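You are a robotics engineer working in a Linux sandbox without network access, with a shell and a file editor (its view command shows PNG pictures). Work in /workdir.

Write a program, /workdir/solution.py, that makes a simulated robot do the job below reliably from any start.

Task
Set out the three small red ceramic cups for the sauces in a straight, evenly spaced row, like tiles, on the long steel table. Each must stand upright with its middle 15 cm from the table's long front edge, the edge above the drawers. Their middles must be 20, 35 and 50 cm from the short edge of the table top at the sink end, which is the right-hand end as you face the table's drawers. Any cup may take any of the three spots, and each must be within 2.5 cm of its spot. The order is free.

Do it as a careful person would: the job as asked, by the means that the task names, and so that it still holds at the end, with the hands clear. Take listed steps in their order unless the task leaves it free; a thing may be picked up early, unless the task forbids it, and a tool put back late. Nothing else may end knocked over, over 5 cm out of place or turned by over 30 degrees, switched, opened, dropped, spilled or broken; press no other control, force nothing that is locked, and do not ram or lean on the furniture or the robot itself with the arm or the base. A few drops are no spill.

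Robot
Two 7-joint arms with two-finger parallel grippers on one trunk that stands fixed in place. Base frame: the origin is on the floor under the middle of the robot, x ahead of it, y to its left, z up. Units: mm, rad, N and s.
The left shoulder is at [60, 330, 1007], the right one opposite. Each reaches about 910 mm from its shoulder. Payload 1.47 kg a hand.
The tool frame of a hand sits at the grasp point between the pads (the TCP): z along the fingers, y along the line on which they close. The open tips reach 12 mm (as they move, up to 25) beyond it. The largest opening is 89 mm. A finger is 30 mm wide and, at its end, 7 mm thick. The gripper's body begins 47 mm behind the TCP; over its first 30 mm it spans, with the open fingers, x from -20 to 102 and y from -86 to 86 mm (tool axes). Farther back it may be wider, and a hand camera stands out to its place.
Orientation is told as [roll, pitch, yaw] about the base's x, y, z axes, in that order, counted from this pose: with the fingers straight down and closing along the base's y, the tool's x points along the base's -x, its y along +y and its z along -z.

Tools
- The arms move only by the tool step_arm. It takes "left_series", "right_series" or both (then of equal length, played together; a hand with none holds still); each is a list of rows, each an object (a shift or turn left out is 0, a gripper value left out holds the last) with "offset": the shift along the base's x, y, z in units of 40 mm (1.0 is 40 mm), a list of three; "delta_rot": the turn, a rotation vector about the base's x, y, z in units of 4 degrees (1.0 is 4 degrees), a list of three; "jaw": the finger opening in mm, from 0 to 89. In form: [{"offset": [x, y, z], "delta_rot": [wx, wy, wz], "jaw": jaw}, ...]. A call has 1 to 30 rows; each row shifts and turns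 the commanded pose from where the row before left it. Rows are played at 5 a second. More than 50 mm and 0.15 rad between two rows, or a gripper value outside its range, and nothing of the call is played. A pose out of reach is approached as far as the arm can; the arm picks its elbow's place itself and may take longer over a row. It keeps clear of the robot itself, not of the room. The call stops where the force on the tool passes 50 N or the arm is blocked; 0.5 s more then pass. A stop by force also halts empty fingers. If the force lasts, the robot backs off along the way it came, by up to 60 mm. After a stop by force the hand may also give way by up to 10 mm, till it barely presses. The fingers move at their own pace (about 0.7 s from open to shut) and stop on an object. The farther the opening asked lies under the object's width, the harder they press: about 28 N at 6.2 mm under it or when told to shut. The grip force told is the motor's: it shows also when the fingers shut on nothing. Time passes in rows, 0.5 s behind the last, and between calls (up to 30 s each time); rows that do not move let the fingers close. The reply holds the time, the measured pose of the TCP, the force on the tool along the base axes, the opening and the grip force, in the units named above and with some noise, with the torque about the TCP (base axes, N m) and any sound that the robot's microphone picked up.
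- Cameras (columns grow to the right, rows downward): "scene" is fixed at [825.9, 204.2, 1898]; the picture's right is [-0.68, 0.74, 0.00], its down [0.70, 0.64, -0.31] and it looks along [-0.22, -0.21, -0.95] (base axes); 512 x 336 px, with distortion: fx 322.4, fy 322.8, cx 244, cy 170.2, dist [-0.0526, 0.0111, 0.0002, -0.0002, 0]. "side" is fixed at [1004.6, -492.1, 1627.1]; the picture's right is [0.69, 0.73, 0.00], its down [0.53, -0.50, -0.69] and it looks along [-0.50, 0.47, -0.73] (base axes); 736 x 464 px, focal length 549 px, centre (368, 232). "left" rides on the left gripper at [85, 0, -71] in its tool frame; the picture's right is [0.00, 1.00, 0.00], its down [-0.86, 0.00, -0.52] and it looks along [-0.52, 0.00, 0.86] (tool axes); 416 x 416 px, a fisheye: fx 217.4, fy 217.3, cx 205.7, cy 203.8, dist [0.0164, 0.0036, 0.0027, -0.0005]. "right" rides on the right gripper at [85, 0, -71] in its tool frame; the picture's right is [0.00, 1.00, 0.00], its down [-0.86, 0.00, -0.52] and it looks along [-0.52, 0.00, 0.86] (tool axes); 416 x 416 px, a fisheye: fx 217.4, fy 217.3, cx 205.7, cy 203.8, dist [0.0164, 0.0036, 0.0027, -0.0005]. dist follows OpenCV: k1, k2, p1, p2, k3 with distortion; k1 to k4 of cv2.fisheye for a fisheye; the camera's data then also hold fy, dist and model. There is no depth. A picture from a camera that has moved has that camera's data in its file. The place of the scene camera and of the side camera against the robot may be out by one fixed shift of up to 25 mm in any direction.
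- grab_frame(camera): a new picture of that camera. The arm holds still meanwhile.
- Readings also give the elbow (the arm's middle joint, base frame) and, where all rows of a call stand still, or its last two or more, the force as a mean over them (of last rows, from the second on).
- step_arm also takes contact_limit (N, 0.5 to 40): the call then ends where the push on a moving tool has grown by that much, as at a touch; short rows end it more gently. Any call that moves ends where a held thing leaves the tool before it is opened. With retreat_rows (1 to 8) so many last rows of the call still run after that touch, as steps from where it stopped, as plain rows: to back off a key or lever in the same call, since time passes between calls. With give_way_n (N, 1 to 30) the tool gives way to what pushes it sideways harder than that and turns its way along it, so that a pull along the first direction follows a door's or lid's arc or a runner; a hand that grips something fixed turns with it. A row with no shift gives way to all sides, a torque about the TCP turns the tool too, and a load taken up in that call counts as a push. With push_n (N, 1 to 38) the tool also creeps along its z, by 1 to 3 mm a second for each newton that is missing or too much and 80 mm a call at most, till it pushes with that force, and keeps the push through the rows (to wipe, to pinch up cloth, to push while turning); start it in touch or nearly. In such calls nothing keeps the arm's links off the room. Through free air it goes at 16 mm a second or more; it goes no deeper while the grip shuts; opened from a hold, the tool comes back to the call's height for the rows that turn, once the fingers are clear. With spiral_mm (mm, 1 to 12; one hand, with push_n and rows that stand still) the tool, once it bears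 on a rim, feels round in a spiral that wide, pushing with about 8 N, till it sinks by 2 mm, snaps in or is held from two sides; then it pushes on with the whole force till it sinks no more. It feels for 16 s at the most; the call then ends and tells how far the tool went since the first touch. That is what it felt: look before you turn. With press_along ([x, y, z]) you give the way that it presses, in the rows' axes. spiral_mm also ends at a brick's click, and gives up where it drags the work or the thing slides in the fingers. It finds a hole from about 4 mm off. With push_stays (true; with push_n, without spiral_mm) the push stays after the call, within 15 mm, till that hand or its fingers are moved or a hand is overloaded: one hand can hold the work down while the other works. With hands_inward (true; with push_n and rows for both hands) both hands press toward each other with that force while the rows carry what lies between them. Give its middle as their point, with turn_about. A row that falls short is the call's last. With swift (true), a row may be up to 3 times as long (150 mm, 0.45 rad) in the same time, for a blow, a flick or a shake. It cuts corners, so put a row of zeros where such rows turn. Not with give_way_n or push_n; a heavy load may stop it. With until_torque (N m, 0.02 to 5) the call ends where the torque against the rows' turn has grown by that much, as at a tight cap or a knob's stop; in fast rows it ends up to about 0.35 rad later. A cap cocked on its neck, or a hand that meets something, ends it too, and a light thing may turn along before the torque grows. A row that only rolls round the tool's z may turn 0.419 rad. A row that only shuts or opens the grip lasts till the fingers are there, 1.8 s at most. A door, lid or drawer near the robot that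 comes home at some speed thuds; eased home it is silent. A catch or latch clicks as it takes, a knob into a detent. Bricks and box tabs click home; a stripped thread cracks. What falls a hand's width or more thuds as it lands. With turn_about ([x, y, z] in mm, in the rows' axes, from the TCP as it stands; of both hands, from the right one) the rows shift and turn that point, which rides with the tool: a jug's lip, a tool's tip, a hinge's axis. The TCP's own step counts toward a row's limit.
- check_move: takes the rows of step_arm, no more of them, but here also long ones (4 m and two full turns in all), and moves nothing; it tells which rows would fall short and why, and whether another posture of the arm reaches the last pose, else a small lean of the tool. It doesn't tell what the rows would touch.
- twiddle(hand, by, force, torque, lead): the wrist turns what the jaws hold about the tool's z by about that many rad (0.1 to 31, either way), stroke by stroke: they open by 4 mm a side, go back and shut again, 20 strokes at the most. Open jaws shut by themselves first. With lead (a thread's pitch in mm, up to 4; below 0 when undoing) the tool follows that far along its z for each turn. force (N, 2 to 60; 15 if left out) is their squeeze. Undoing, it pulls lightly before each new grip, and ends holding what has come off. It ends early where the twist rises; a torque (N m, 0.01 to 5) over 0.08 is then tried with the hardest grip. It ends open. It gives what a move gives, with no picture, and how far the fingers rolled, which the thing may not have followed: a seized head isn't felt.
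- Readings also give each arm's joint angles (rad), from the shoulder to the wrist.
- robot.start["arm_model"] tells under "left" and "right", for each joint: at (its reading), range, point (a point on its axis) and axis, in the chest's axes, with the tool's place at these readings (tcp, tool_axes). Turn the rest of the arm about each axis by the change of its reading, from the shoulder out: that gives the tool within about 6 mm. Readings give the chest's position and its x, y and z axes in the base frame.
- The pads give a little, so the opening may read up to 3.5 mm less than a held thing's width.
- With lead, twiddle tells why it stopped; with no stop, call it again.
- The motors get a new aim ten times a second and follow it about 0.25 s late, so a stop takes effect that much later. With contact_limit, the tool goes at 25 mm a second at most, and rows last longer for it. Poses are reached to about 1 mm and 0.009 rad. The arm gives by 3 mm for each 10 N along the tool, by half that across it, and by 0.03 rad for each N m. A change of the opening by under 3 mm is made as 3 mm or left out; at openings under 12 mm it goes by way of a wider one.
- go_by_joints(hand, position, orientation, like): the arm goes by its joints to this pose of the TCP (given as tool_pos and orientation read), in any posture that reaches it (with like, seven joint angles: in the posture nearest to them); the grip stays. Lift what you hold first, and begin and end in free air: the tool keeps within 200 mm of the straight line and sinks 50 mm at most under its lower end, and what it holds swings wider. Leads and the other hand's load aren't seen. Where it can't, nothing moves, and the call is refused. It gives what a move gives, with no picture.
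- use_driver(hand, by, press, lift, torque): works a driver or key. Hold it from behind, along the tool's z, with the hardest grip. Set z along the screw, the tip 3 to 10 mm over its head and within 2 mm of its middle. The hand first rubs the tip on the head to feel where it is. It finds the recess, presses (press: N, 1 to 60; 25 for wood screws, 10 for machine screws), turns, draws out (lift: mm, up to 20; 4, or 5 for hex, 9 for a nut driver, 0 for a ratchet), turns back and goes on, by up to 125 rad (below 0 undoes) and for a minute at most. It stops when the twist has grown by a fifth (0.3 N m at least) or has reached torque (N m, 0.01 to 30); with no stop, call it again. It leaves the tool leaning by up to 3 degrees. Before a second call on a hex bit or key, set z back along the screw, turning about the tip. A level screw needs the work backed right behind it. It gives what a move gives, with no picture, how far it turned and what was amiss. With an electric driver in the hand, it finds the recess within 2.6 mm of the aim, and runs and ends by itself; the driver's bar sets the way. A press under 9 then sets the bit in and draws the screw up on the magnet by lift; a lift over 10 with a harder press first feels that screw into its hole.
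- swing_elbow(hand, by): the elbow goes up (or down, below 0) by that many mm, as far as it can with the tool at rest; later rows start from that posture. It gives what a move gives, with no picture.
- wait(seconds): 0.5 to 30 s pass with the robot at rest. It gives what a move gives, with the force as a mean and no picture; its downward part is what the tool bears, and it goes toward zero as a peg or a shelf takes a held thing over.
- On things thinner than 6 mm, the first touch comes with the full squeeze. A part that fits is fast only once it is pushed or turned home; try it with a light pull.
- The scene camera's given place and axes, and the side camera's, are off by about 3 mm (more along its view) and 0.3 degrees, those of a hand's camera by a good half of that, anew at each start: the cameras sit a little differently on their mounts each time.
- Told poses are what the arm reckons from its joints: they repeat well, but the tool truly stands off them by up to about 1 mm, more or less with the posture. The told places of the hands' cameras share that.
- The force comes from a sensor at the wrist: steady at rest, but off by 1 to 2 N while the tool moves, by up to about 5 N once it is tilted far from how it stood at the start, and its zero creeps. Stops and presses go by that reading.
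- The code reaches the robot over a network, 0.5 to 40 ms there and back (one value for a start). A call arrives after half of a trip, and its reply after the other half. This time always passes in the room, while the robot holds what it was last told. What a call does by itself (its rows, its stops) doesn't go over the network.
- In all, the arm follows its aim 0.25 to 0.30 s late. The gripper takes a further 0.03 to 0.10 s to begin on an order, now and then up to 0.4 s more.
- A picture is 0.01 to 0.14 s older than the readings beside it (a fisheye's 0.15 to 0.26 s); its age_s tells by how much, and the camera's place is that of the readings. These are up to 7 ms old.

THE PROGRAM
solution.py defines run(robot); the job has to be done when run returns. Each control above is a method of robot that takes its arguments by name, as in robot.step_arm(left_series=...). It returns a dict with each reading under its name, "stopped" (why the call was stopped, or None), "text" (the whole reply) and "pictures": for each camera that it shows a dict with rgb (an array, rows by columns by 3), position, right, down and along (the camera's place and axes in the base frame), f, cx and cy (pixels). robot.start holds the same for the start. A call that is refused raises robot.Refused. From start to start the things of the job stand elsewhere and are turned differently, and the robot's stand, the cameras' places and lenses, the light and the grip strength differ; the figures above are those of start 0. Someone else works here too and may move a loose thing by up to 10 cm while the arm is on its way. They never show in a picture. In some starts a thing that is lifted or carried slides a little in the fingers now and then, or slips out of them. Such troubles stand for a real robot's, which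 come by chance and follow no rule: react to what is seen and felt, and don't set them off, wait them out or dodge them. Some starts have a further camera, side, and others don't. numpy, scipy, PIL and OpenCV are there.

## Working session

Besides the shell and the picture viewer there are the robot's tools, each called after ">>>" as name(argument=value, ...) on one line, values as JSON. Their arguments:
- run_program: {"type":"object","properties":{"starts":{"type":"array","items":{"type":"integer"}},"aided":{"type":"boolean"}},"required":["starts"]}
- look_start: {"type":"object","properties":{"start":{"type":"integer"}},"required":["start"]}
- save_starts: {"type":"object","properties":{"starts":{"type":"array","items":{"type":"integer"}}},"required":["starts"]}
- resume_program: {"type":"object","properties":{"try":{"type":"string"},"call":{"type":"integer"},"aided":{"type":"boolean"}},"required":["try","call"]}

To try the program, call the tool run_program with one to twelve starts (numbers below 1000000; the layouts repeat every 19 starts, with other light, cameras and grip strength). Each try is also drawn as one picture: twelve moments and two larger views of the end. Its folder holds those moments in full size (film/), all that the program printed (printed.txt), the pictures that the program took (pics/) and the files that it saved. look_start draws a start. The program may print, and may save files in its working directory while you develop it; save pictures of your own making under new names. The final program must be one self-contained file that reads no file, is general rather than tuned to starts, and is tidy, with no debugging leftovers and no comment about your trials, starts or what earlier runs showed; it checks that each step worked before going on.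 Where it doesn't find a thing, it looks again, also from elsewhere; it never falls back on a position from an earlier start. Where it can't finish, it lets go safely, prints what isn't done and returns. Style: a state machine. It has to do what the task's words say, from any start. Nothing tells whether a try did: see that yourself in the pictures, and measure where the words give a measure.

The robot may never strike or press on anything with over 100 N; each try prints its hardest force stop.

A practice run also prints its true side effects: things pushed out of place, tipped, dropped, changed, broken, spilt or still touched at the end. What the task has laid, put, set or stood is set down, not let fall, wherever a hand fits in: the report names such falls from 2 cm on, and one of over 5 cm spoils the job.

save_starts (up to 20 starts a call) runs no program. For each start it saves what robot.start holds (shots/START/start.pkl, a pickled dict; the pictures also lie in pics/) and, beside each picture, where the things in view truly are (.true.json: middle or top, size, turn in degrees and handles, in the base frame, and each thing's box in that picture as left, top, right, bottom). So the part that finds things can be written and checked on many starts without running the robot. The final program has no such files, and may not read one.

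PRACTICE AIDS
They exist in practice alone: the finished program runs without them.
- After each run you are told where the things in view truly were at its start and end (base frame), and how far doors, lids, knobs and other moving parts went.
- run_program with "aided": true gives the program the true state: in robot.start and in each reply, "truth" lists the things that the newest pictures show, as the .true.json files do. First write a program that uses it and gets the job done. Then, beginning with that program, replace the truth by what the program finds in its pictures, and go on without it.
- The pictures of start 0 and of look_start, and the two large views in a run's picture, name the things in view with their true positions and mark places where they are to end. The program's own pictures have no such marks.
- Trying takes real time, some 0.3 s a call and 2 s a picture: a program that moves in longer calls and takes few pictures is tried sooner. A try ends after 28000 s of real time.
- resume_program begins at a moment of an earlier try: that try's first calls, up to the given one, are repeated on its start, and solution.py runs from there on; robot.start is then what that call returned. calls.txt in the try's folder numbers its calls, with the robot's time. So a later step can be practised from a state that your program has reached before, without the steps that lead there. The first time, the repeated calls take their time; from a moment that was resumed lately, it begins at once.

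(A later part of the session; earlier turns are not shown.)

View /tmp/m_scene0.png

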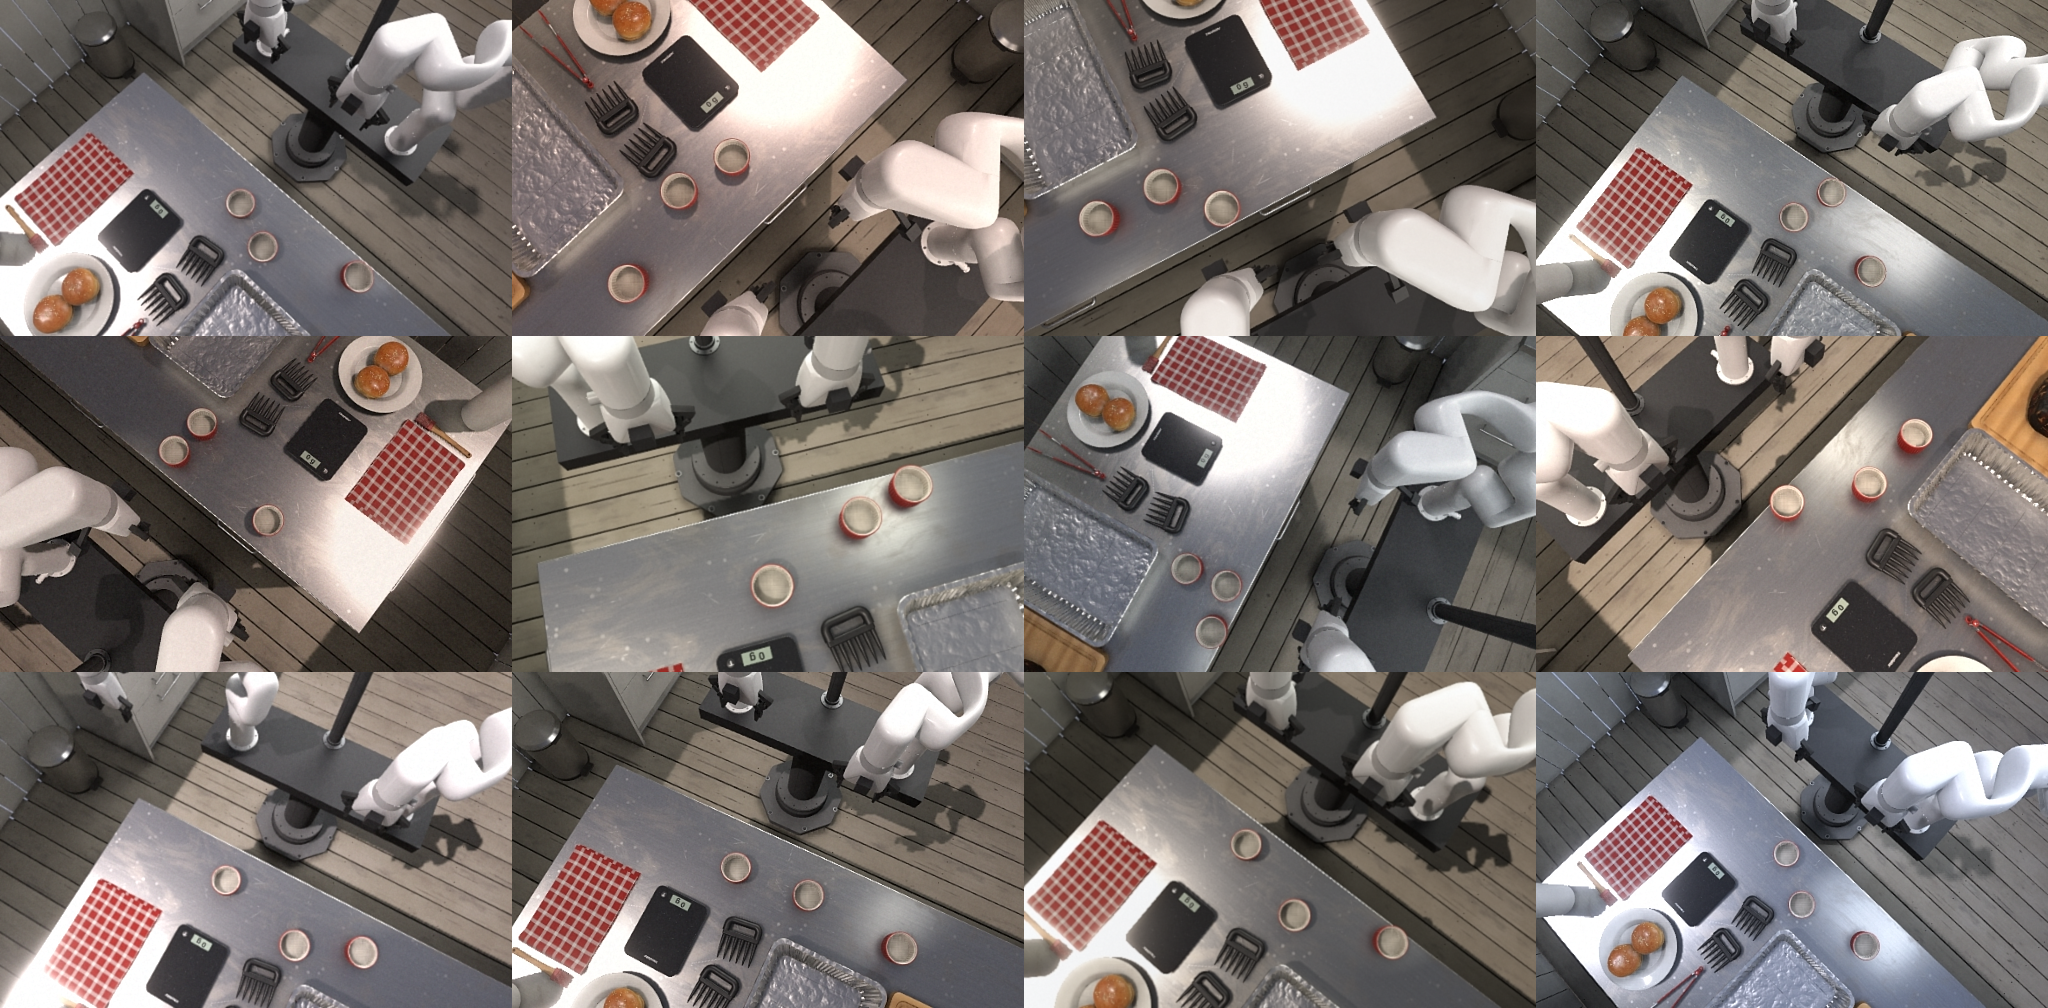

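View /tmp/m_scene1.png

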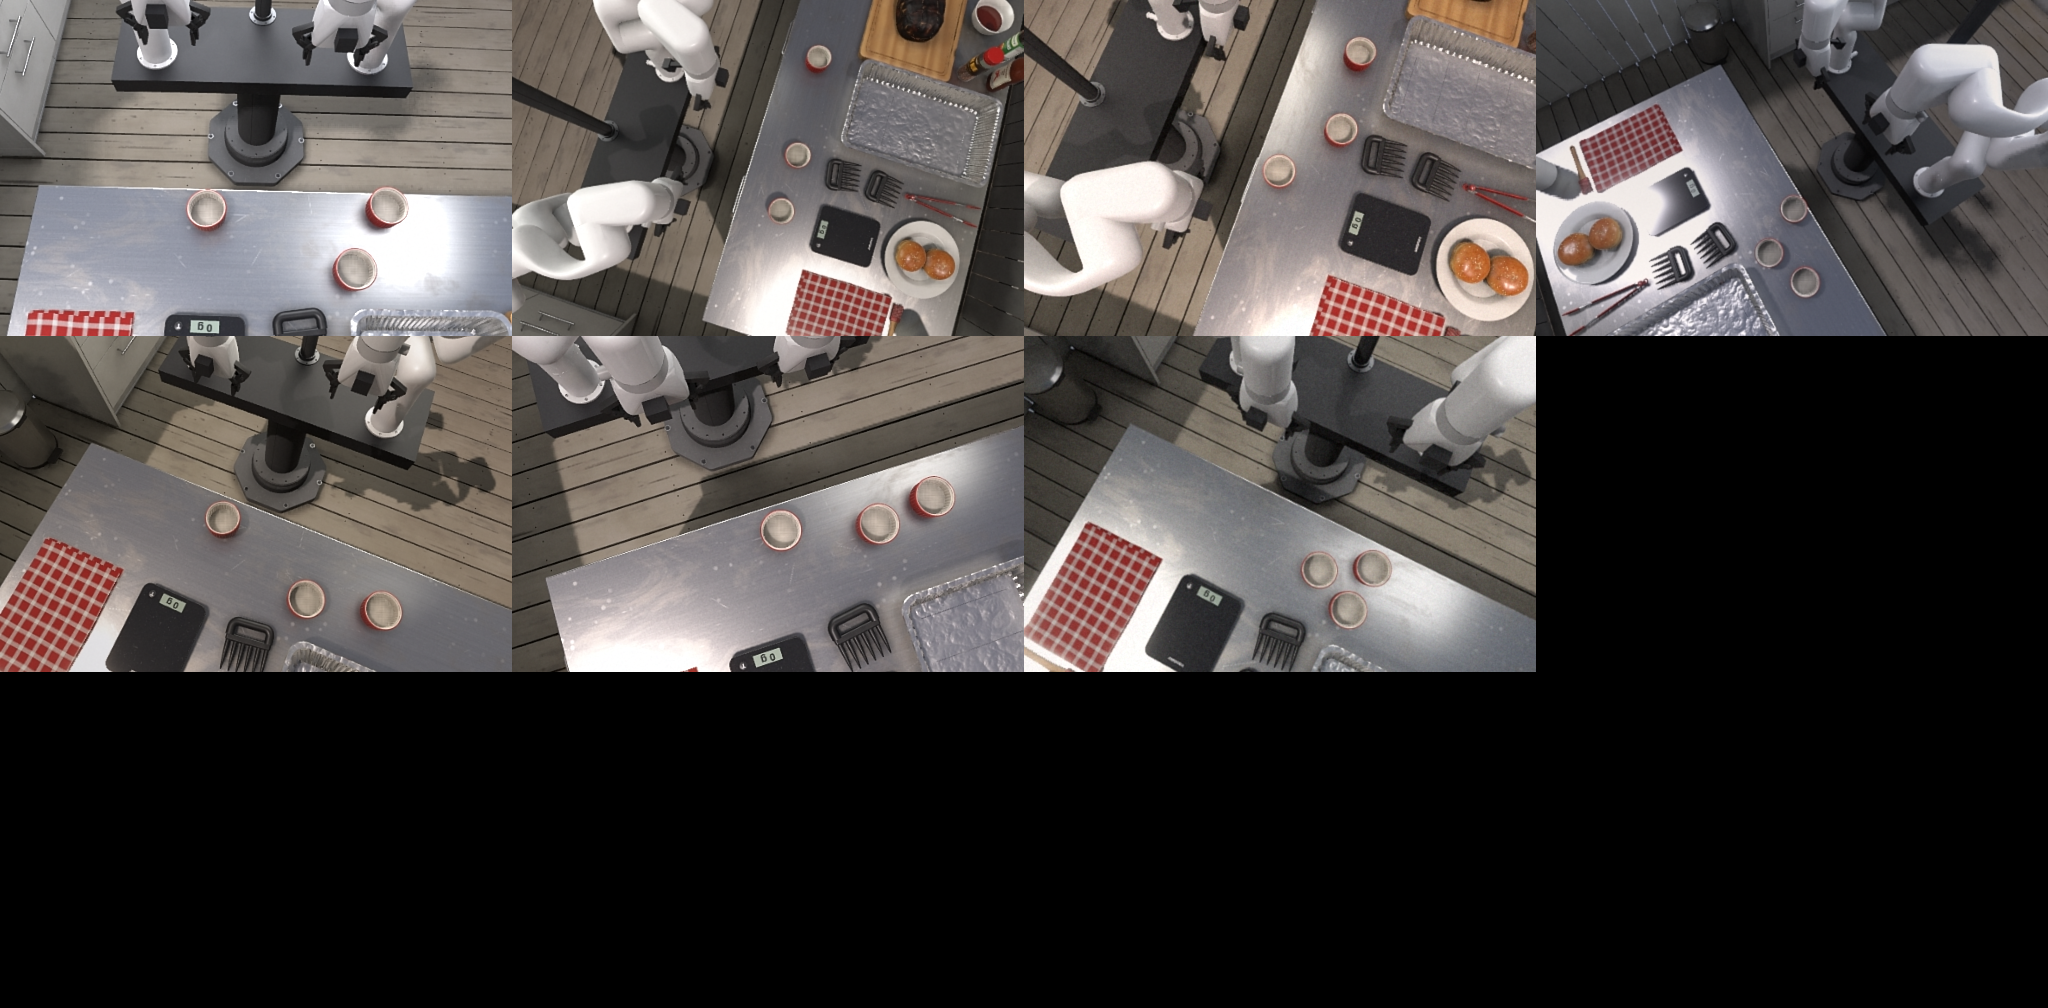

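View /tmp/m_right0.png

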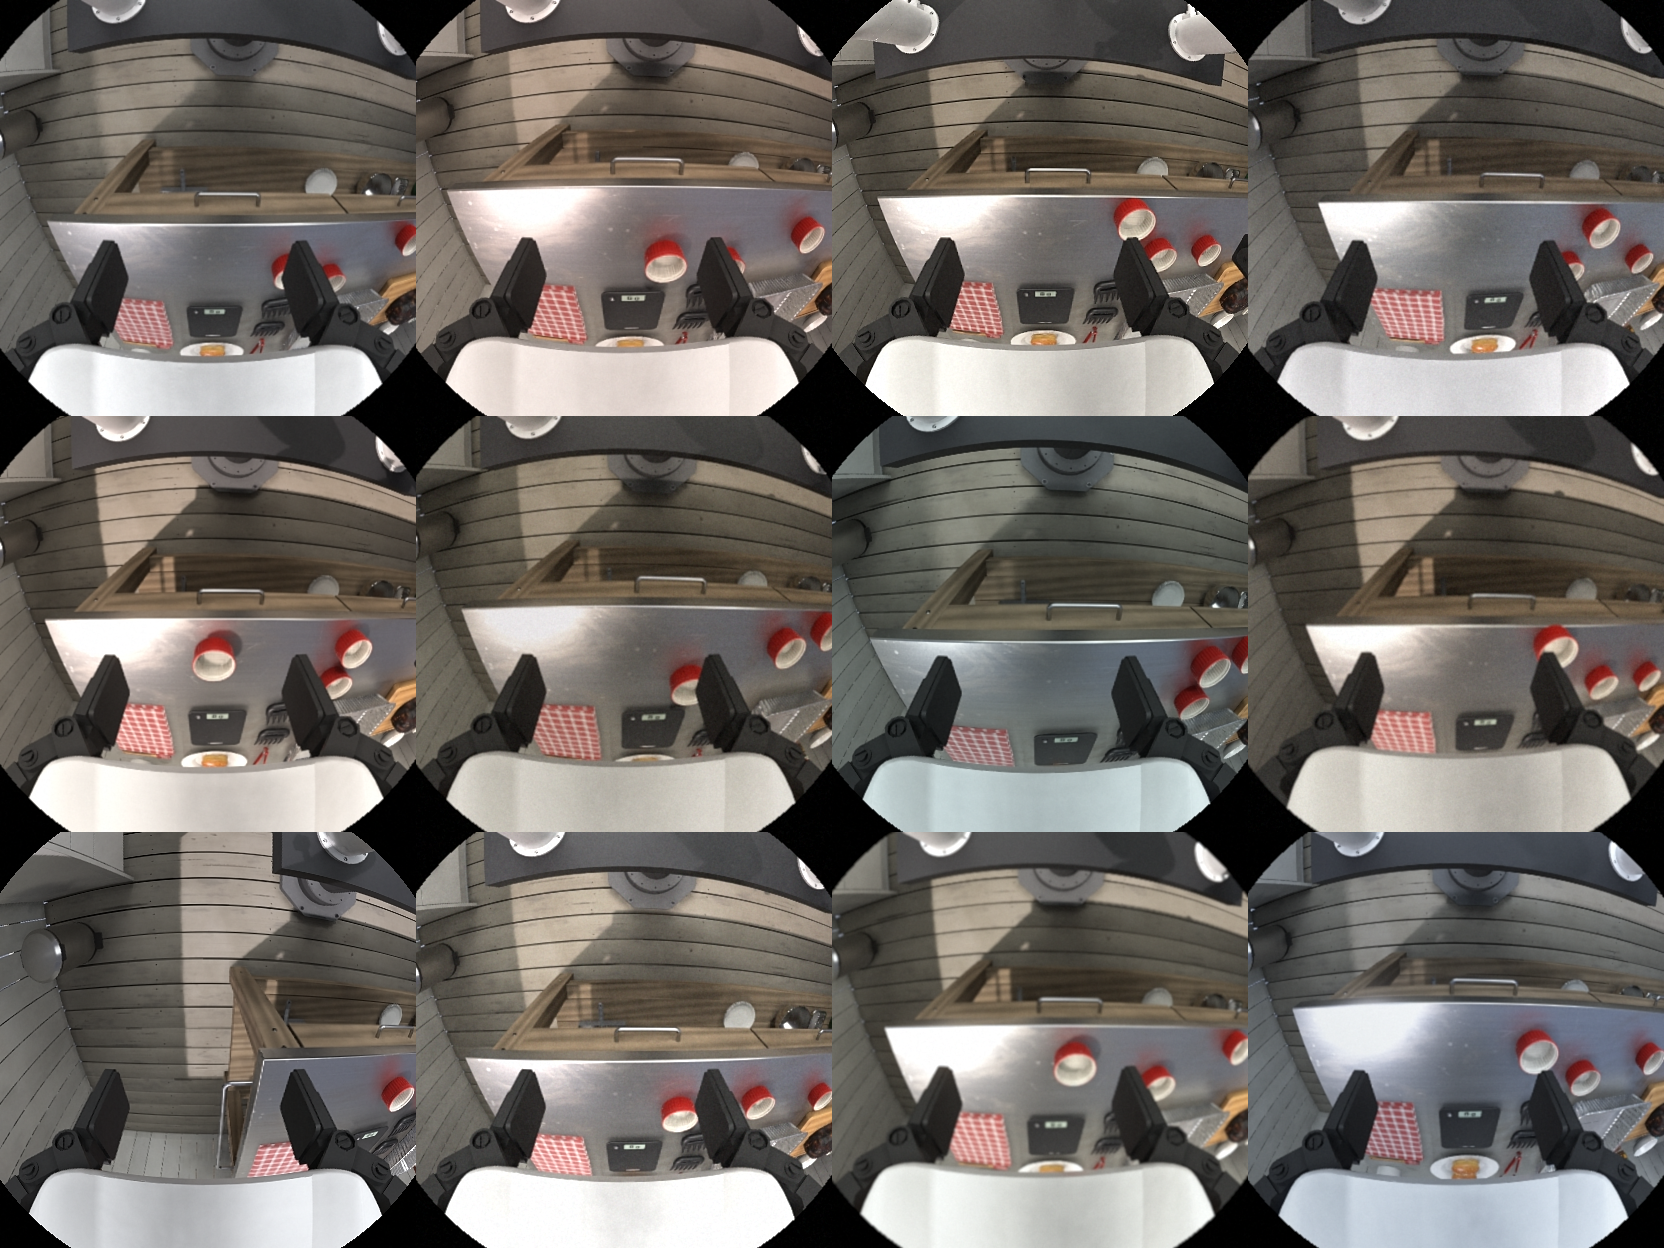

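```bash
mkdir -p /workdir/dev; cd /workdir; cat > solution.py <<'E'
import numpy as np, pickle
from scipy.spatial.transform import Rotation as Rot
DOWN=np.diag([-1.,1,-1])
def run(robot):
    st={'r':robot.start}
    cmd={h:(np.array(robot.start[h+'_tool_pos'],float),Rot.from_euler('xyz',robot.start[h+'_orientation'])) for h in ('left','right')}
    log=[]
    def rows(h,p,R,jaw=None,step=35,n=None):
        p0,R0=cmd[h]; d=np.array(p)-p0; w=(R*R0.inv()).as_rotvec()
        n=n or int(max(1,np.ceil(np.linalg.norm(d)/step),np.ceil(np.linalg.norm(w)/0.12)))
        out=[dict(offset=list(d/n/40),delta_rot=list(np.degrees(w)/n/4)) for _ in range(n)]
        if jaw is not None:
            for o in out:o['jaw']=jaw
        return out
    def go(h,p,R,jaw=None,step=35,n=None,**kw):
        r=robot.step_arm(**{h+'_series':rows(h,p,R,jaw,step,n)},**kw)
        cmd[h]=(np.array(r[h+'_tool_pos'],float),Rot.from_euler('xyz',r[h+'_orientation']))
        print('GO',h,np.round(p,1),'->',r[h+'_tool_pos'],r[h+'_orientation'],'F',r[h+'_force'],r[h+'_wrist_torque'],'w',r[h+'_grip_width'],r[h+'_gripper_force'],'q',r[h+'_joint angles'],r['stopped'],list(r.get('pictures',{})),r['time_s'])
        st['r']=r
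        return r
    def pic(c):
        r=robot.grab_frame(camera=c); log.append(r); pickle.dump(log,open('log.pkl','wb'))
        print('PIC',c,list(r.keys()),r.get('truth'))
        return r
    Z=lambda a:Rot.from_euler('z',a,degrees=True)
    print(robot.start['truth'])
    r=robot.check_move(left_series=rows('left',[700,-50,890],Z(60),n=1)); print(r)
    r=robot.check_move(left_series=rows('left',[650,-20,890],Z(60),n=1)); print(r['text'])
    r=go('right',[560,-420,1150],Z(0)); print(r['text'])
    pic('right')
    go('right',[680,-420,1100],Z(-60)); pic('right')
    go('right',[600,-450,1100],Z(-90)); pic('right')
    go('left',[560,250,1150],Z(0)); pic('left')
    c=np.array([610,463.,0]); b=np.degrees(np.arctan2(133,550)); u=np.array([550,133,0])/np.hypot(550,133)
    g=c-41*u
    go('left',g+[0,0,1050],Z(b+90),jaw=40); pic('left')
    go('left',g+[0,0,960],Z(b+90)); pic('left')
    go('left',g+[0,0,930],Z(b+90)); pic('left')
    go('left',g+[0,0,892],Z(b+90),step=10,contact_limit=8); pic('left')
    r=go('left',g+[0,0,892],Z(b+90),jaw=0); print(r['text']); pic('left'); pic('side')
    go('left',g+[0,0,922],Z(b+90),step=10); r=robot.wait(seconds=0.5); print(r['text']);pic('left'); pic('side')
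    r=go('left',g+[0,0,885],Z(b+90),step=4,contact_limit=4); print(r['text']); pic('left')
    go('left',cmd['left'][0],Z(b+90),jaw=36); pic('left')
    go('left',g+[0,0,1000],Z(b+90)); pic('left')
E
```

```text
(no output)
```

>>> run_program(starts=[0], aided=true)

```text
start 0: the program ran to its end; ended at 25 s after 31 calls; force stops 0; side effects: none; picture: runs/002_start0/film.png
truly, at the start (base frame, mm): ramekin middle [680.0, 61.0, 883.0], turned 22.0 degrees; front of the carving table top [685.0, -100.0, 860.0], turned 0.0 degrees; ramekin middle [733.0, 199.0, 883.0], turned 16.0 degrees; ramekin middle [610.0, 463.0, 883.0], turned 173.0 degrees
truly, at the end (base frame, mm): ramekin middle [680.0, 61.0, 883.0], turned 22.0 degrees; front of the carving table top [685.0, -100.0, 860.0], turned 0.0 degrees; ramekin middle [733.0, 199.0, 883.0], turned 16.0 degrees; ramekin middle [608.0, 461.0, 883.0], turned 171.0 degrees; kitchen scale tare button middle [864.0, -175.0, 879.0], slid to -0.0 (shut 0.0, open 2.0)
truly, parts that move: kitchen scale tare button slides from 0 (shut) to 2 (open) mm: -0 at the start, -0 to -0 on the way, -0 at the end; middle table drawer slides from 0 (shut) to 380 (open) mm: 0 at the start, 0 to 0 on the way, 0 at the end
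6.0]}, {'name': 'front of the carving table', 'top': [685.0, -100.0, 860.0], 'size': [240.0, 600.0], 'yaw': 0.0}, {'name': 'ramekin', 'centre': [733.0, 199.0, 883.0], 'size': [90.0, 88.0, 46.0], 'yaw': 16.0, 'tilt': 0, 'foot_top_z': [860.0, 906.0]}, {'name': 'ramekin', 'centre': [608.0, 461.0, 885.0], 'size': [90.0, 88.0, 46.0], 'yaw': 171.0, 'tilt': 4, 'foot_top_z': [859.0, 912.0]}, {'name': 'kitchen scale tare button', 'centre': [864.0, -175.0, 879.0], 'handles': [[864.0, -175.0, 881.0]], 'moves': 'slides', 'axis': [0.0, 0.0, -1.0], 'now': -0.0, 'shut_open': [0.0, 2.0]}]
GO left [569.9 453.2 898.1] -> [570.3, 453.0, 897.4] [0.007, -0.003, 1.808] F [-0.1, 0.1, 0.1] [-0.01, 0.0, 0.0] w 36.0 0.0 q [0.513, 0.365, -0.829, 1.913, 0.312, 1.005, -1.789] None [] 23.5
PIC left ['stopped', 'text', 'taken', 'truth', 'pictures'] [{'name': 'ramekin', 'centre': [680.0, 61.0, 883.0], 'size': [90.0, 88.0, 46.0], 'yaw': 22.0, 'tilt': 0, 'foot_top_z': [860.0, 906.0]}, {'name': 'front of the carving table', 'top': [685.0, -100.0, 860.0], 'size': [240.0, 600.0], 'yaw': 0.0}, {'name': 'ramekin', 'centre': [733.0, 199.0, 883.0], 'size': [90.0, 88.0, 46.0], 'yaw': 16.0, 'tilt': 0, 'foot_top_z': [860.0, 906.0]}, {'name': 'ramekin', 'centre': [608.0, 461.0, 883.0], 'size': [90.0, 88.0, 46.0], 'yaw': 171.0, 'tilt': 0, 'foot_top_z': [860.0, 906.0]}, {'name': 'kitchen scale tare button', 'centre': [864.0, -175.0, 879.0], 'handles': [[864.0, -175.0, 881.0]], 'moves': 'slides', 'axis': [0.0, 0.0, -1.0], 'now': -0.0, 'shut_open': [0.0, 2.0]}]
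GO left [ 570.1  453.4 1000. ] -> [569.5, 453.4, 1000.7] [-0.004, 0.0, 1.808] F [0.0, 0.2, 0.0] [-0.03, 0.01, 0.0] w 36.0 0.1 q [0.531, 0.234, -0.855, 1.744, 0.187, 1.244, -1.703] None [] 24.7
PIC left ['stopped', 'text', 'taken', 'truth', 'pictures'] [{'name': 'ramekin', 'centre': [680.0, 61.0, 883.0], 'size': [90.0, 88.0, 46.0], 'yaw': 22.0, 'tilt': 0, 'foot_top_z': [860.0, 906.0]}, {'name': 'front of the carving table', 'top': [685.0, -100.0, 860.0], 'size': [240.0, 600.0], 'yaw': 0.0}, {'name': 'ramekin', 'centre': [733.0, 199.0, 883.0], 'size': [90.0, 88.0, 46.0], 'yaw': 16.0, 'tilt': 0, 'foot_top_z': [860.0, 906.0]}, {'name': 'ramekin', 'centre': [608.0, 461.0, 883.0], 'size': [90.0, 88.0, 46.0], 'yaw': 171.0, 'tilt': 0, 'foot_top_z': [860.0, 906.0]}, {'name': 'kitchen scale tare button', 'centre': [864.0, -175.0, 879.0], 'handles': [[864.0, -175.0, 881.0]], 'moves': 'slides', 'axis': [0.0, 0.0, -1.0], 'now': -0.0, 'shut_open': [0.0, 2.0]}]
```

```bash
cd /workdir; ls runs/002_start0 runs/002_start0/*/; grep -v '^PIC' runs/002_start0/printed.txt | cut -c1-420 | tail -n +2; grep '^PIC' runs/002_start0/printed.txt | grep -o "'centre': \[6[01][^}]*}"
```

```text
runs/002_start0:
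calls.txt
film
film.png
log.pkl
pics
printed.txt
solution.py

runs/002_start0/film/:
00_0s.png
01_0s.png
02_5s.png
03_5s.png
04_13s.png
05_13s.png
06_18s.png
07_18s.png
08_24s.png
09_24s.png
10_25s.png
11_25s.png

runs/002_start0/pics/:
000_left.json
000_left.png
000_right.json
000_right.png
000_scene.json
000_scene.png
000_side.json
000_side.png
004_right.json
004_right.png
007_right.json
007_right.png
009_right.json
009_right.png
011_left.json
011_left.png
014_left.json
014_left.png
016_left.json
016_left.png
018_left.json
018_left.png
020_left.json
020_left.png
023_left.json
023_left.png
024_side.json
024_side.png
027_left.json
027_left.png
028_side.json
028_side.png
030_left.json
030_left.png
033_left.json
033_left.png
035_left.json
035_left.png
{'stopped': None, 'text': 'left hand would fall short: row 1 (row 1: the arm is stretched; short by 45.0 mm and 0.105 rad; no clear posture reaches the last pose from here; it does with the tool turned by [-0.262, -0.454, 0.0] rad about the base axes)', 'left hand would fall short': 'row 1 (row 1: the arm is stretched; short by 45.0 mm and 0.105 rad; no clear posture reaches the last pose from here; it does with the 
every row is in reach
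GO right [ 560 -420 1150] -> [560.8, -420.6, 1150.2] [0.0, 0.0, 0.0] F [0.2, -0.5, -0.3] [0.06, 0.03, 0.0] w 88.7 0.0 q [1.955, -0.469, -1.709, 1.29, -0.473, 1.759, -3.007] None [] 2.8
time_s: 2.8
left_tool_pos: [363.0, 147.3, 1155.6]
left_orientation: [-0.002, 0.0, 0.002]
left_force: [0.0, 0.0, 0.0]
left_wrist_torque: [0.0, 0.0, 0.0]
left_grip_width: 88.7
left_gripper_force: 0.0
left_joint angles: [1.093, -0.417, -0.4, 1.864, -0.157, 1.663, -2.431]
left_elbow: [44.1, 405.0, 1294.9]
right_tool_pos: [560.8, -420.6, 1150.2]
right_orientation: [0.0, 0.0, 0.0]
right_force: [0.2, -0.5, -0.3]
right_wrist_torque: [0.06, 0.03, 0.0]
right_grip_width: 88.7
right_gripper_force: 0.0
right_joint angles: [1.955, -0.469, -1.709, 1.29, -0.473, 1.759, -3.007]
right_elbow: [160.2, -439.0, 1265.2]
right joints allow a turn about the tool's z of: [6.283, -0.349]
chest position: [0.1, -0.1, 1007.0]
chest axes: [[1.0, 0.0001, 0.0], [-0.0001, 1.0, 0.0001], [0.0, -0.0001, 1.0]]
GO right [ 680 -420 1100] -> [679.2, -418.4, 1099.9] [0.002, 0.002, -1.045] F [0.3, 0.0, -0.7] [0.02, 0.04, 0.0] w 88.7 0.1 q [2.724, -0.853, -2.183, 0.548, -0.712, 1.911, -2.042] None [] 5.3
GO right [ 600 -450 1100] -> [600.4, -450.8, 1100.2] [-0.002, 0.0, -1.572] F [0.3, -0.5, 0.0] [0.06, 0.05, 0.0] w 88.7 0.2 q [2.143, -0.503, -2.002, 1.265, -0.456, 1.644, -1.515] None [] 7.0
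GO left [ 560  250 1150] -> [561.0, 250.4, 1150.1] [-0.002, 0.0, 0.0] F [-0.1, 0.2, 0.0] [-0.02, -0.02, 0.0] w 88.7 0.1 q [0.703, 0.188, -0.644, 1.321, 0.113, 1.669, -3.061] None [] 9.2
GO left [ 570.1  453.4 1050. ] -> [569.8, 453.7, 1049.5] [0.007, 0.004, 1.806] F [0.1, 0.0, 0.3] [0.01, 0.01, 0.0] w 40.3 0.0 q [0.552, 0.246, -0.909, 1.602, 0.199, 1.398, -1.714] None [] 12.9
GO left [570.1 453.4 960. ] -> [569.7, 453.6, 959.4] [0.002, 0.0, 1.805] F [-0.1, 0.2, -0.1] [-0.02, -0.01, 0.01] w 40.3 0.0 q [0.539, 0.278, -0.862, 1.826, 0.229, 1.145, -1.737] None [] 14.1
GO left [570.1 453.4 930. ] -> [570.2, 453.7, 929.9] [-0.007, -0.005, 1.814] F [-0.2, -0.1, 0.2] [0.02, -0.04, 0.0] w 40.3 0.1 q [0.565, 0.319, -0.888, 1.881, 0.276, 1.065, -1.761] None [] 15.0
GO left [570.1 453.4 892. ] -> [570.4, 452.8, 892.4] [0.0, 0.0, 1.807] F [0.0, 0.0, 0.3] [0.01, -0.02, -0.01] w 40.3 0.0 q [0.525, 0.374, -0.841, 1.925, 0.332, 0.988, -1.803] None [] 17.1
GO left [570.1 453.4 892. ] -> [571.1, 454.1, 895.7] [-0.023, 0.0, 1.808] F [-1.8, 0.5, 7.1] [0.16, -0.57, 0.06] w 7.5 27.6 q [0.536, 0.356, -0.85, 1.943, 0.326, 0.962, -1.799] None [] 18.4
time_s: 18.4
left_tool_pos: [571.1, 454.1, 895.7]
left_orientation: [-0.023, 0.0, 1.808]
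left_force: [-1.8, 0.5, 7.1]
left_wrist_torque: [0.16, -0.57, 0.06]
left_grip_width: 7.5
left_gripper_force: 27.6
left_joint angles: [0.536, 0.356, -0.85, 1.943, 0.326, 0.962, -1.799]
left_elbow: [196.1, 295.0, 1269.1]
right_tool_pos: [600.2, -450.8, 1100.3]
right_orientation: [-0.002, 0.0, -1.572]
right_force: [0.3, -0.3, -0.1]
right_wrist_torque: [0.05, 0.05, 0.0]
right_grip_width: 88.7
right_gripper_force: 0.0
right_joint angles: [2.143, -0.503, -2.002, 1.264, -0.456, 1.644, -1.515]
right_elbow: [187.0, -439.0, 1253.0]
left joints allow a turn about the tool's z of: [1.396, -5.411]
chest position: [-0.2, -0.1, 1007.0]
chest axes: [[1.0, 0.0, 0.0002], [0.0, 1.0, 0.0001], [-0.0002, -0.0001, 1.0]]
GO left [570.1 453.4 922. ] -> [568.9, 452.8, 918.4] [0.028, 0.0, 1.808] F [-0.3, 0.1, -2.0] [-0.01, 0.03, -0.01] w 7.2 27.8 q [0.522, 0.351, -0.85, 1.866, 0.295, 1.087, -1.778] None [] 19.6
time_s: 20.6
left_tool_pos: [569.0, 452.5, 918.4]
left_orientation: [0.028, 0.002, 1.808]
left_force: [-0.1, 0.1, -2.1]
left_mean force: [-0.12, 0.06, -1.99]
left_wrist_torque: [-0.03, 0.06, -0.01]
left_grip_width: 7.2
left_gripper_force: 27.5
left_joint angles: [0.522, 0.349, -0.85, 1.866, 0.295, 1.087, -1.778]
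left_elbow: [195.0, 298.1, 1270.1]
right_tool_pos: [600.4, -450.6, 1100.3]
right_orientation: [-0.002, 0.0, -1.572]
right_force: [0.2, -0.1, -0.1]
right_mean force: [0.1, -0.06, -0.16]
right_wrist_torque: [0.01, 0.03, 0.0]
right_grip_width: 88.7
right_gripper_force: 0.1
right_joint angles: [2.143, -0.503, -2.002, 1.264, -0.456, 1.644, -1.515]
right_elbow: [187.0, -439.0, 1253.0]
chest position: [0.0, -0.0, 1007.0]
chest axes: [[1.0, 0.0, 0.0], [0.0, 1.0, 0.0], [0.0, 0.0, 1.0]]
GO left [570.1 453.4 885. ] -> [569.9, 453.2, 898.1] [0.001, 0.003, 1.808] F [0.2, 0.2, -1.4] [-0.05, 0.06, -0.01] w 7.2 28.2 q [0.513, 0.358, -0.829, 1.918, 0.316, 1.0, -1.794] stopped in row 8 (left hand): the force on the tool changed by as much as was asked; the commanded pose now lies on the row's line, as far along as the tool got [] 22.8
time_s: 22.8
left_tool_pos: [569.9, 453.2, 898.1]
left_orientation: [0.001, 0.003, 1.808]
left_force: [0.2, 0.2, -1.4]
left_wrist_torque: [-0.05, 0.06, -0.01]
left_grip_width: 7.2
left_gripper_force: 28.2
left_joint angles: [0.513, 0.358, -0.829, 1.918, 0.316, 1.0, -1.794]
left_elbow: [198.0, 296.8, 1268.8]
right_tool_pos: [600.5, -450.6, 1100.3]
right_orientation: [-0.002, 0.0, -1.572]
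right_force: [-0.1, 0.1, -0.4]
right_wrist_torque: [-0.02, -0.01, 0.0]
right_grip_width: 88.7
right_gripper_force: 0.0
right_joint angles: [2.143, -0.503, -2.002, 1.264, -0.456, 1.644, -1.515]
right_elbow: [187.0, -439.0, 1253.0]
left joints allow a turn about the tool's z of: [1.396, -5.411]
chest position: [0.1, -0.0, 1007.0]
chest axes: [[1.0, 0.0, -0.0001], [0.0, 1.0, 0.0], [0.0001, 0.0, 1.0]]
stopped in row 8 (left hand): the force on the tool changed by as much as was asked; the commanded pose now lies on the row's line, as far along as the tool got
GO left [569.9 453.2 898.1] -> [570.3, 453.0, 897.4] [0.007, -0.003, 1.808] F [-0.1, 0.1, 0.1] [-0.01, 0.0, 0.0] w 36.0 0.0 q [0.513, 0.365, -0.829, 1.913, 0.312, 1.005, -1.789] None [] 23.5
GO left [ 570.1  453.4 1000. ] -> [569.5, 453.4, 1000.7] [-0.004, 0.0, 1.808] F [0.0, 0.2, 0.0] [-0.03, 0.01, 0.0] w 36.0 0.1 q [0.531, 0.234, -0.855, 1.744, 0.187, 1.244, -1.703] None [] 24.7
'centre': [610.0, 463.0, 883.0], 'size': [90.0, 88.0, 46.0], 'yaw': 173.0, 'tilt': 0, 'foot_top_z': [860.0, 906.0]}
'centre': [610.0, 463.0, 883.0], 'size': [90.0, 88.0, 46.0], 'yaw': 173.0, 'tilt': 0, 'foot_top_z': [860.0, 906.0]}
'centre': [610.0, 463.0, 883.0], 'size': [90.0, 88.0, 46.0], 'yaw': 173.0, 'tilt': 0, 'foot_top_z': [860.0, 906.0]}
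'centre': [610.0, 463.0, 883.0], 'size': [90.0, 88.0, 46.0], 'yaw': 173.0, 'tilt': 0, 'foot_top_z': [860.0, 906.0]}
'centre': [610.0, 463.0, 883.0], 'size': [90.0, 88.0, 46.0], 'yaw': 173.0, 'tilt': 0, 'foot_top_z': [860.0, 906.0]}
'centre': [610.0, 463.0, 883.0], 'size': [90.0, 88.0, 46.0], 'yaw': 173.0, 'tilt': 0, 'foot_top_z': [860.0, 906.0]}
'centre': [610.0, 463.0, 883.0], 'size': [90.0, 88.0, 46.0], 'yaw': 173.0, 'tilt': 0, 'foot_top_z': [860.0, 906.0]}
'centre': [610.0, 463.0, 883.0], 'size': [90.0, 88.0, 46.0], 'yaw': 173.0, 'tilt': 0, 'foot_top_z': [860.0, 906.0]}
'centre': [610.0, 462.0, 884.0], 'size': [90.0, 88.0, 46.0], 'yaw': 171.0, 'tilt': 2, 'foot_top_z': [860.0, 909.0]}
'centre': [610.0, 462.0, 884.0], 'size': [90.0, 88.0, 46.0], 'yaw': 171.0, 'tilt': 2, 'foot_top_z': [860.0, 909.0]}
'centre': [607.0, 460.0, 905.0], 'size': [90.0, 88.0, 46.0], 'yaw': 171.0, 'tilt': 5, 'foot_top_z': [877.0, 933.0]}
'centre': [607.0, 460.0, 905.0], 'size': [90.0, 88.0, 46.0], 'yaw': 171.0, 'tilt': 5, 'foot_top_z': [877.0, 933.0]}
'centre': [608.0, 461.0, 885.0], 'size': [90.0, 88.0, 46.0], 'yaw': 171.0, 'tilt': 4, 'foot_top_z': [859.0, 912.0]}
'centre': [608.0, 461.0, 883.0], 'size': [90.0, 88.0, 46.0], 'yaw': 171.0, 'tilt': 0, 'foot_top_z': [860.0, 906.0]}
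'centre': [608.0, 461.0, 883.0], 'size': [90.0, 88.0, 46.0], 'yaw': 171.0, 'tilt': 0, 'foot_top_z': [860.0, 906.0]}
```

View /workdir/runs/002_start0/film.png

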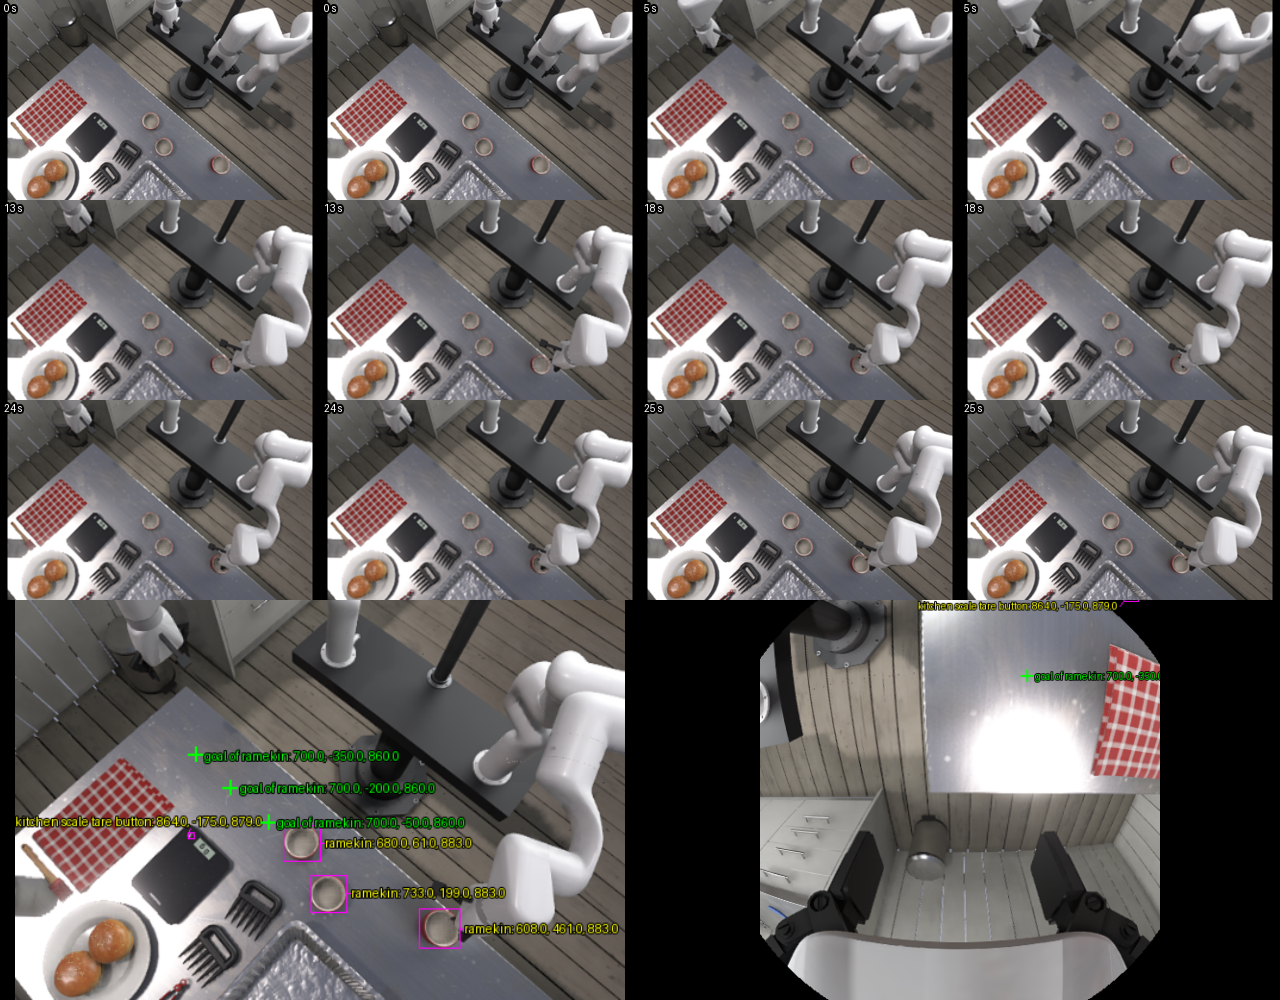

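```bash
cd /workdir; cat > dev/mont.py <<'E'
import sys
from PIL import Image, ImageDraw
out=sys.argv[1]; n=int(sys.argv[2]); fs=sys.argv[3:]
ims=[Image.open(f).convert('RGB') for f in fs]
w=max(i.size[0] for i in ims);h=max(i.size[1] for i in ims)
M=Image.new('RGB',(w*n,h*((len(ims)+n-1)//n)))
for j,im in enumerate(ims):
    ImageDraw.Draw(im).text((2,2),fs[j].split('/')[-1],fill=(255,255,0))
    M.paste(im,((j%n)*w,(j//n)*h))
M.save(out)
E
P=runs/002_start0/pics; python3 dev/mont.py /tmp/m.png 4 $P/004_right.png $P/007_right.png $P/009_right.png $P/011_left.png $P/014_left.png $P/016_left.png $P/018_left.png $P/020_left.png $P/023_left.png $P/027_left.png $P/030_left.png $P/035_left.png; python3 -c "
import pickle
L=pickle.load(open('runs/002_start0/log.pkl','rb'))
print(L[0]['text'],L[0]['taken'])"
```

```text
taken 
```

View /tmp/m.png

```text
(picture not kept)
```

```bash
cd /workdir; cat > dev/util.py <<'E'
import json, numpy as np, cv2
from PIL import Image
def load(png):
    d=json.load(open(png[:-4]+'.json')); d['rgb']=np.array(Image.open(png).convert('RGB')); return d
def proj(d,P):
    P=np.asarray(P,float); A=np.array([d['right'],d['down'],d['along']]); q=(P-np.array(d['position']))@A.T
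    k=d.get('dist')
    if d.get('model')=='fisheye':
        r=np.hypot(q[...,0],q[...,1]); t=np.arctan2(r,q[...,2]); t2=t*t
        s=t*(1+t2*(k[0]+t2*(k[1]+t2*(k[2]+t2*k[3]))))/np.maximum(r,1e-9); x=q[...,0]*s; y=q[...,1]*s
    else:
        x=q[...,0]/q[...,2]; y=q[...,1]/q[...,2]
        if k is not None:
            r2=x*x+y*y; s=1+r2*(k[0]+r2*(k[1]+r2*k[4])); x,y=x*s+2*k[2]*x*y+k[3]*(r2+2*x*x),y*s+k[2]*(r2+2*y*y)+2*k[3]*x*y
    return np.stack([d['f']*x+d['cx'],d.get('fy',d['f'])*y+d['cy']],-1)
E
cat > /tmp/b.py <<'E'
import sys; sys.path.insert(0,'dev')
from util import *
P='runs/002_start0/pics/'
tiles=[]
for n in ['011_left','014_left','016_left','018_left','020_left','035_left']:
    d=load(P+n+'.png'); c=np.array([610,463.]) if n!='035_left' else np.array([608,461.])
    u=proj(d,[*c,890]); w=110 if n in('018_left','020_left') else 70 if n!='011_left' else 40
    S=600/(2*w)
    M=np.array([[S,0,300-S*u[0]],[0,S,300-S*u[1]]])
    im=cv2.warpAffine(d['rgb'],M,(600,600),flags=cv2.INTER_CUBIC)
    a=np.linspace(0,2*np.pi,72)
    for r,z,col in [(42.5,906,(0,255,0)),(44.5,900,(255,255,0)),(38,861,(0,255,255))]:
        q=proj(d,np.stack([c[0]+r*np.cos(a),c[1]+r*np.sin(a),z+0*a],-1))
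        for p in q@M[:,:2].T+M[:,2]: cv2.circle(im,tuple(np.round(p).astype(int)),1,col,-1)
    tiles.append(im)
Image.fromarray(np.vstack([np.hstack(tiles[:3]),np.hstack(tiles[3:])])).save('/tmp/m.png')
E
python3 /tmp/b.py
```

```text
(no output)
```

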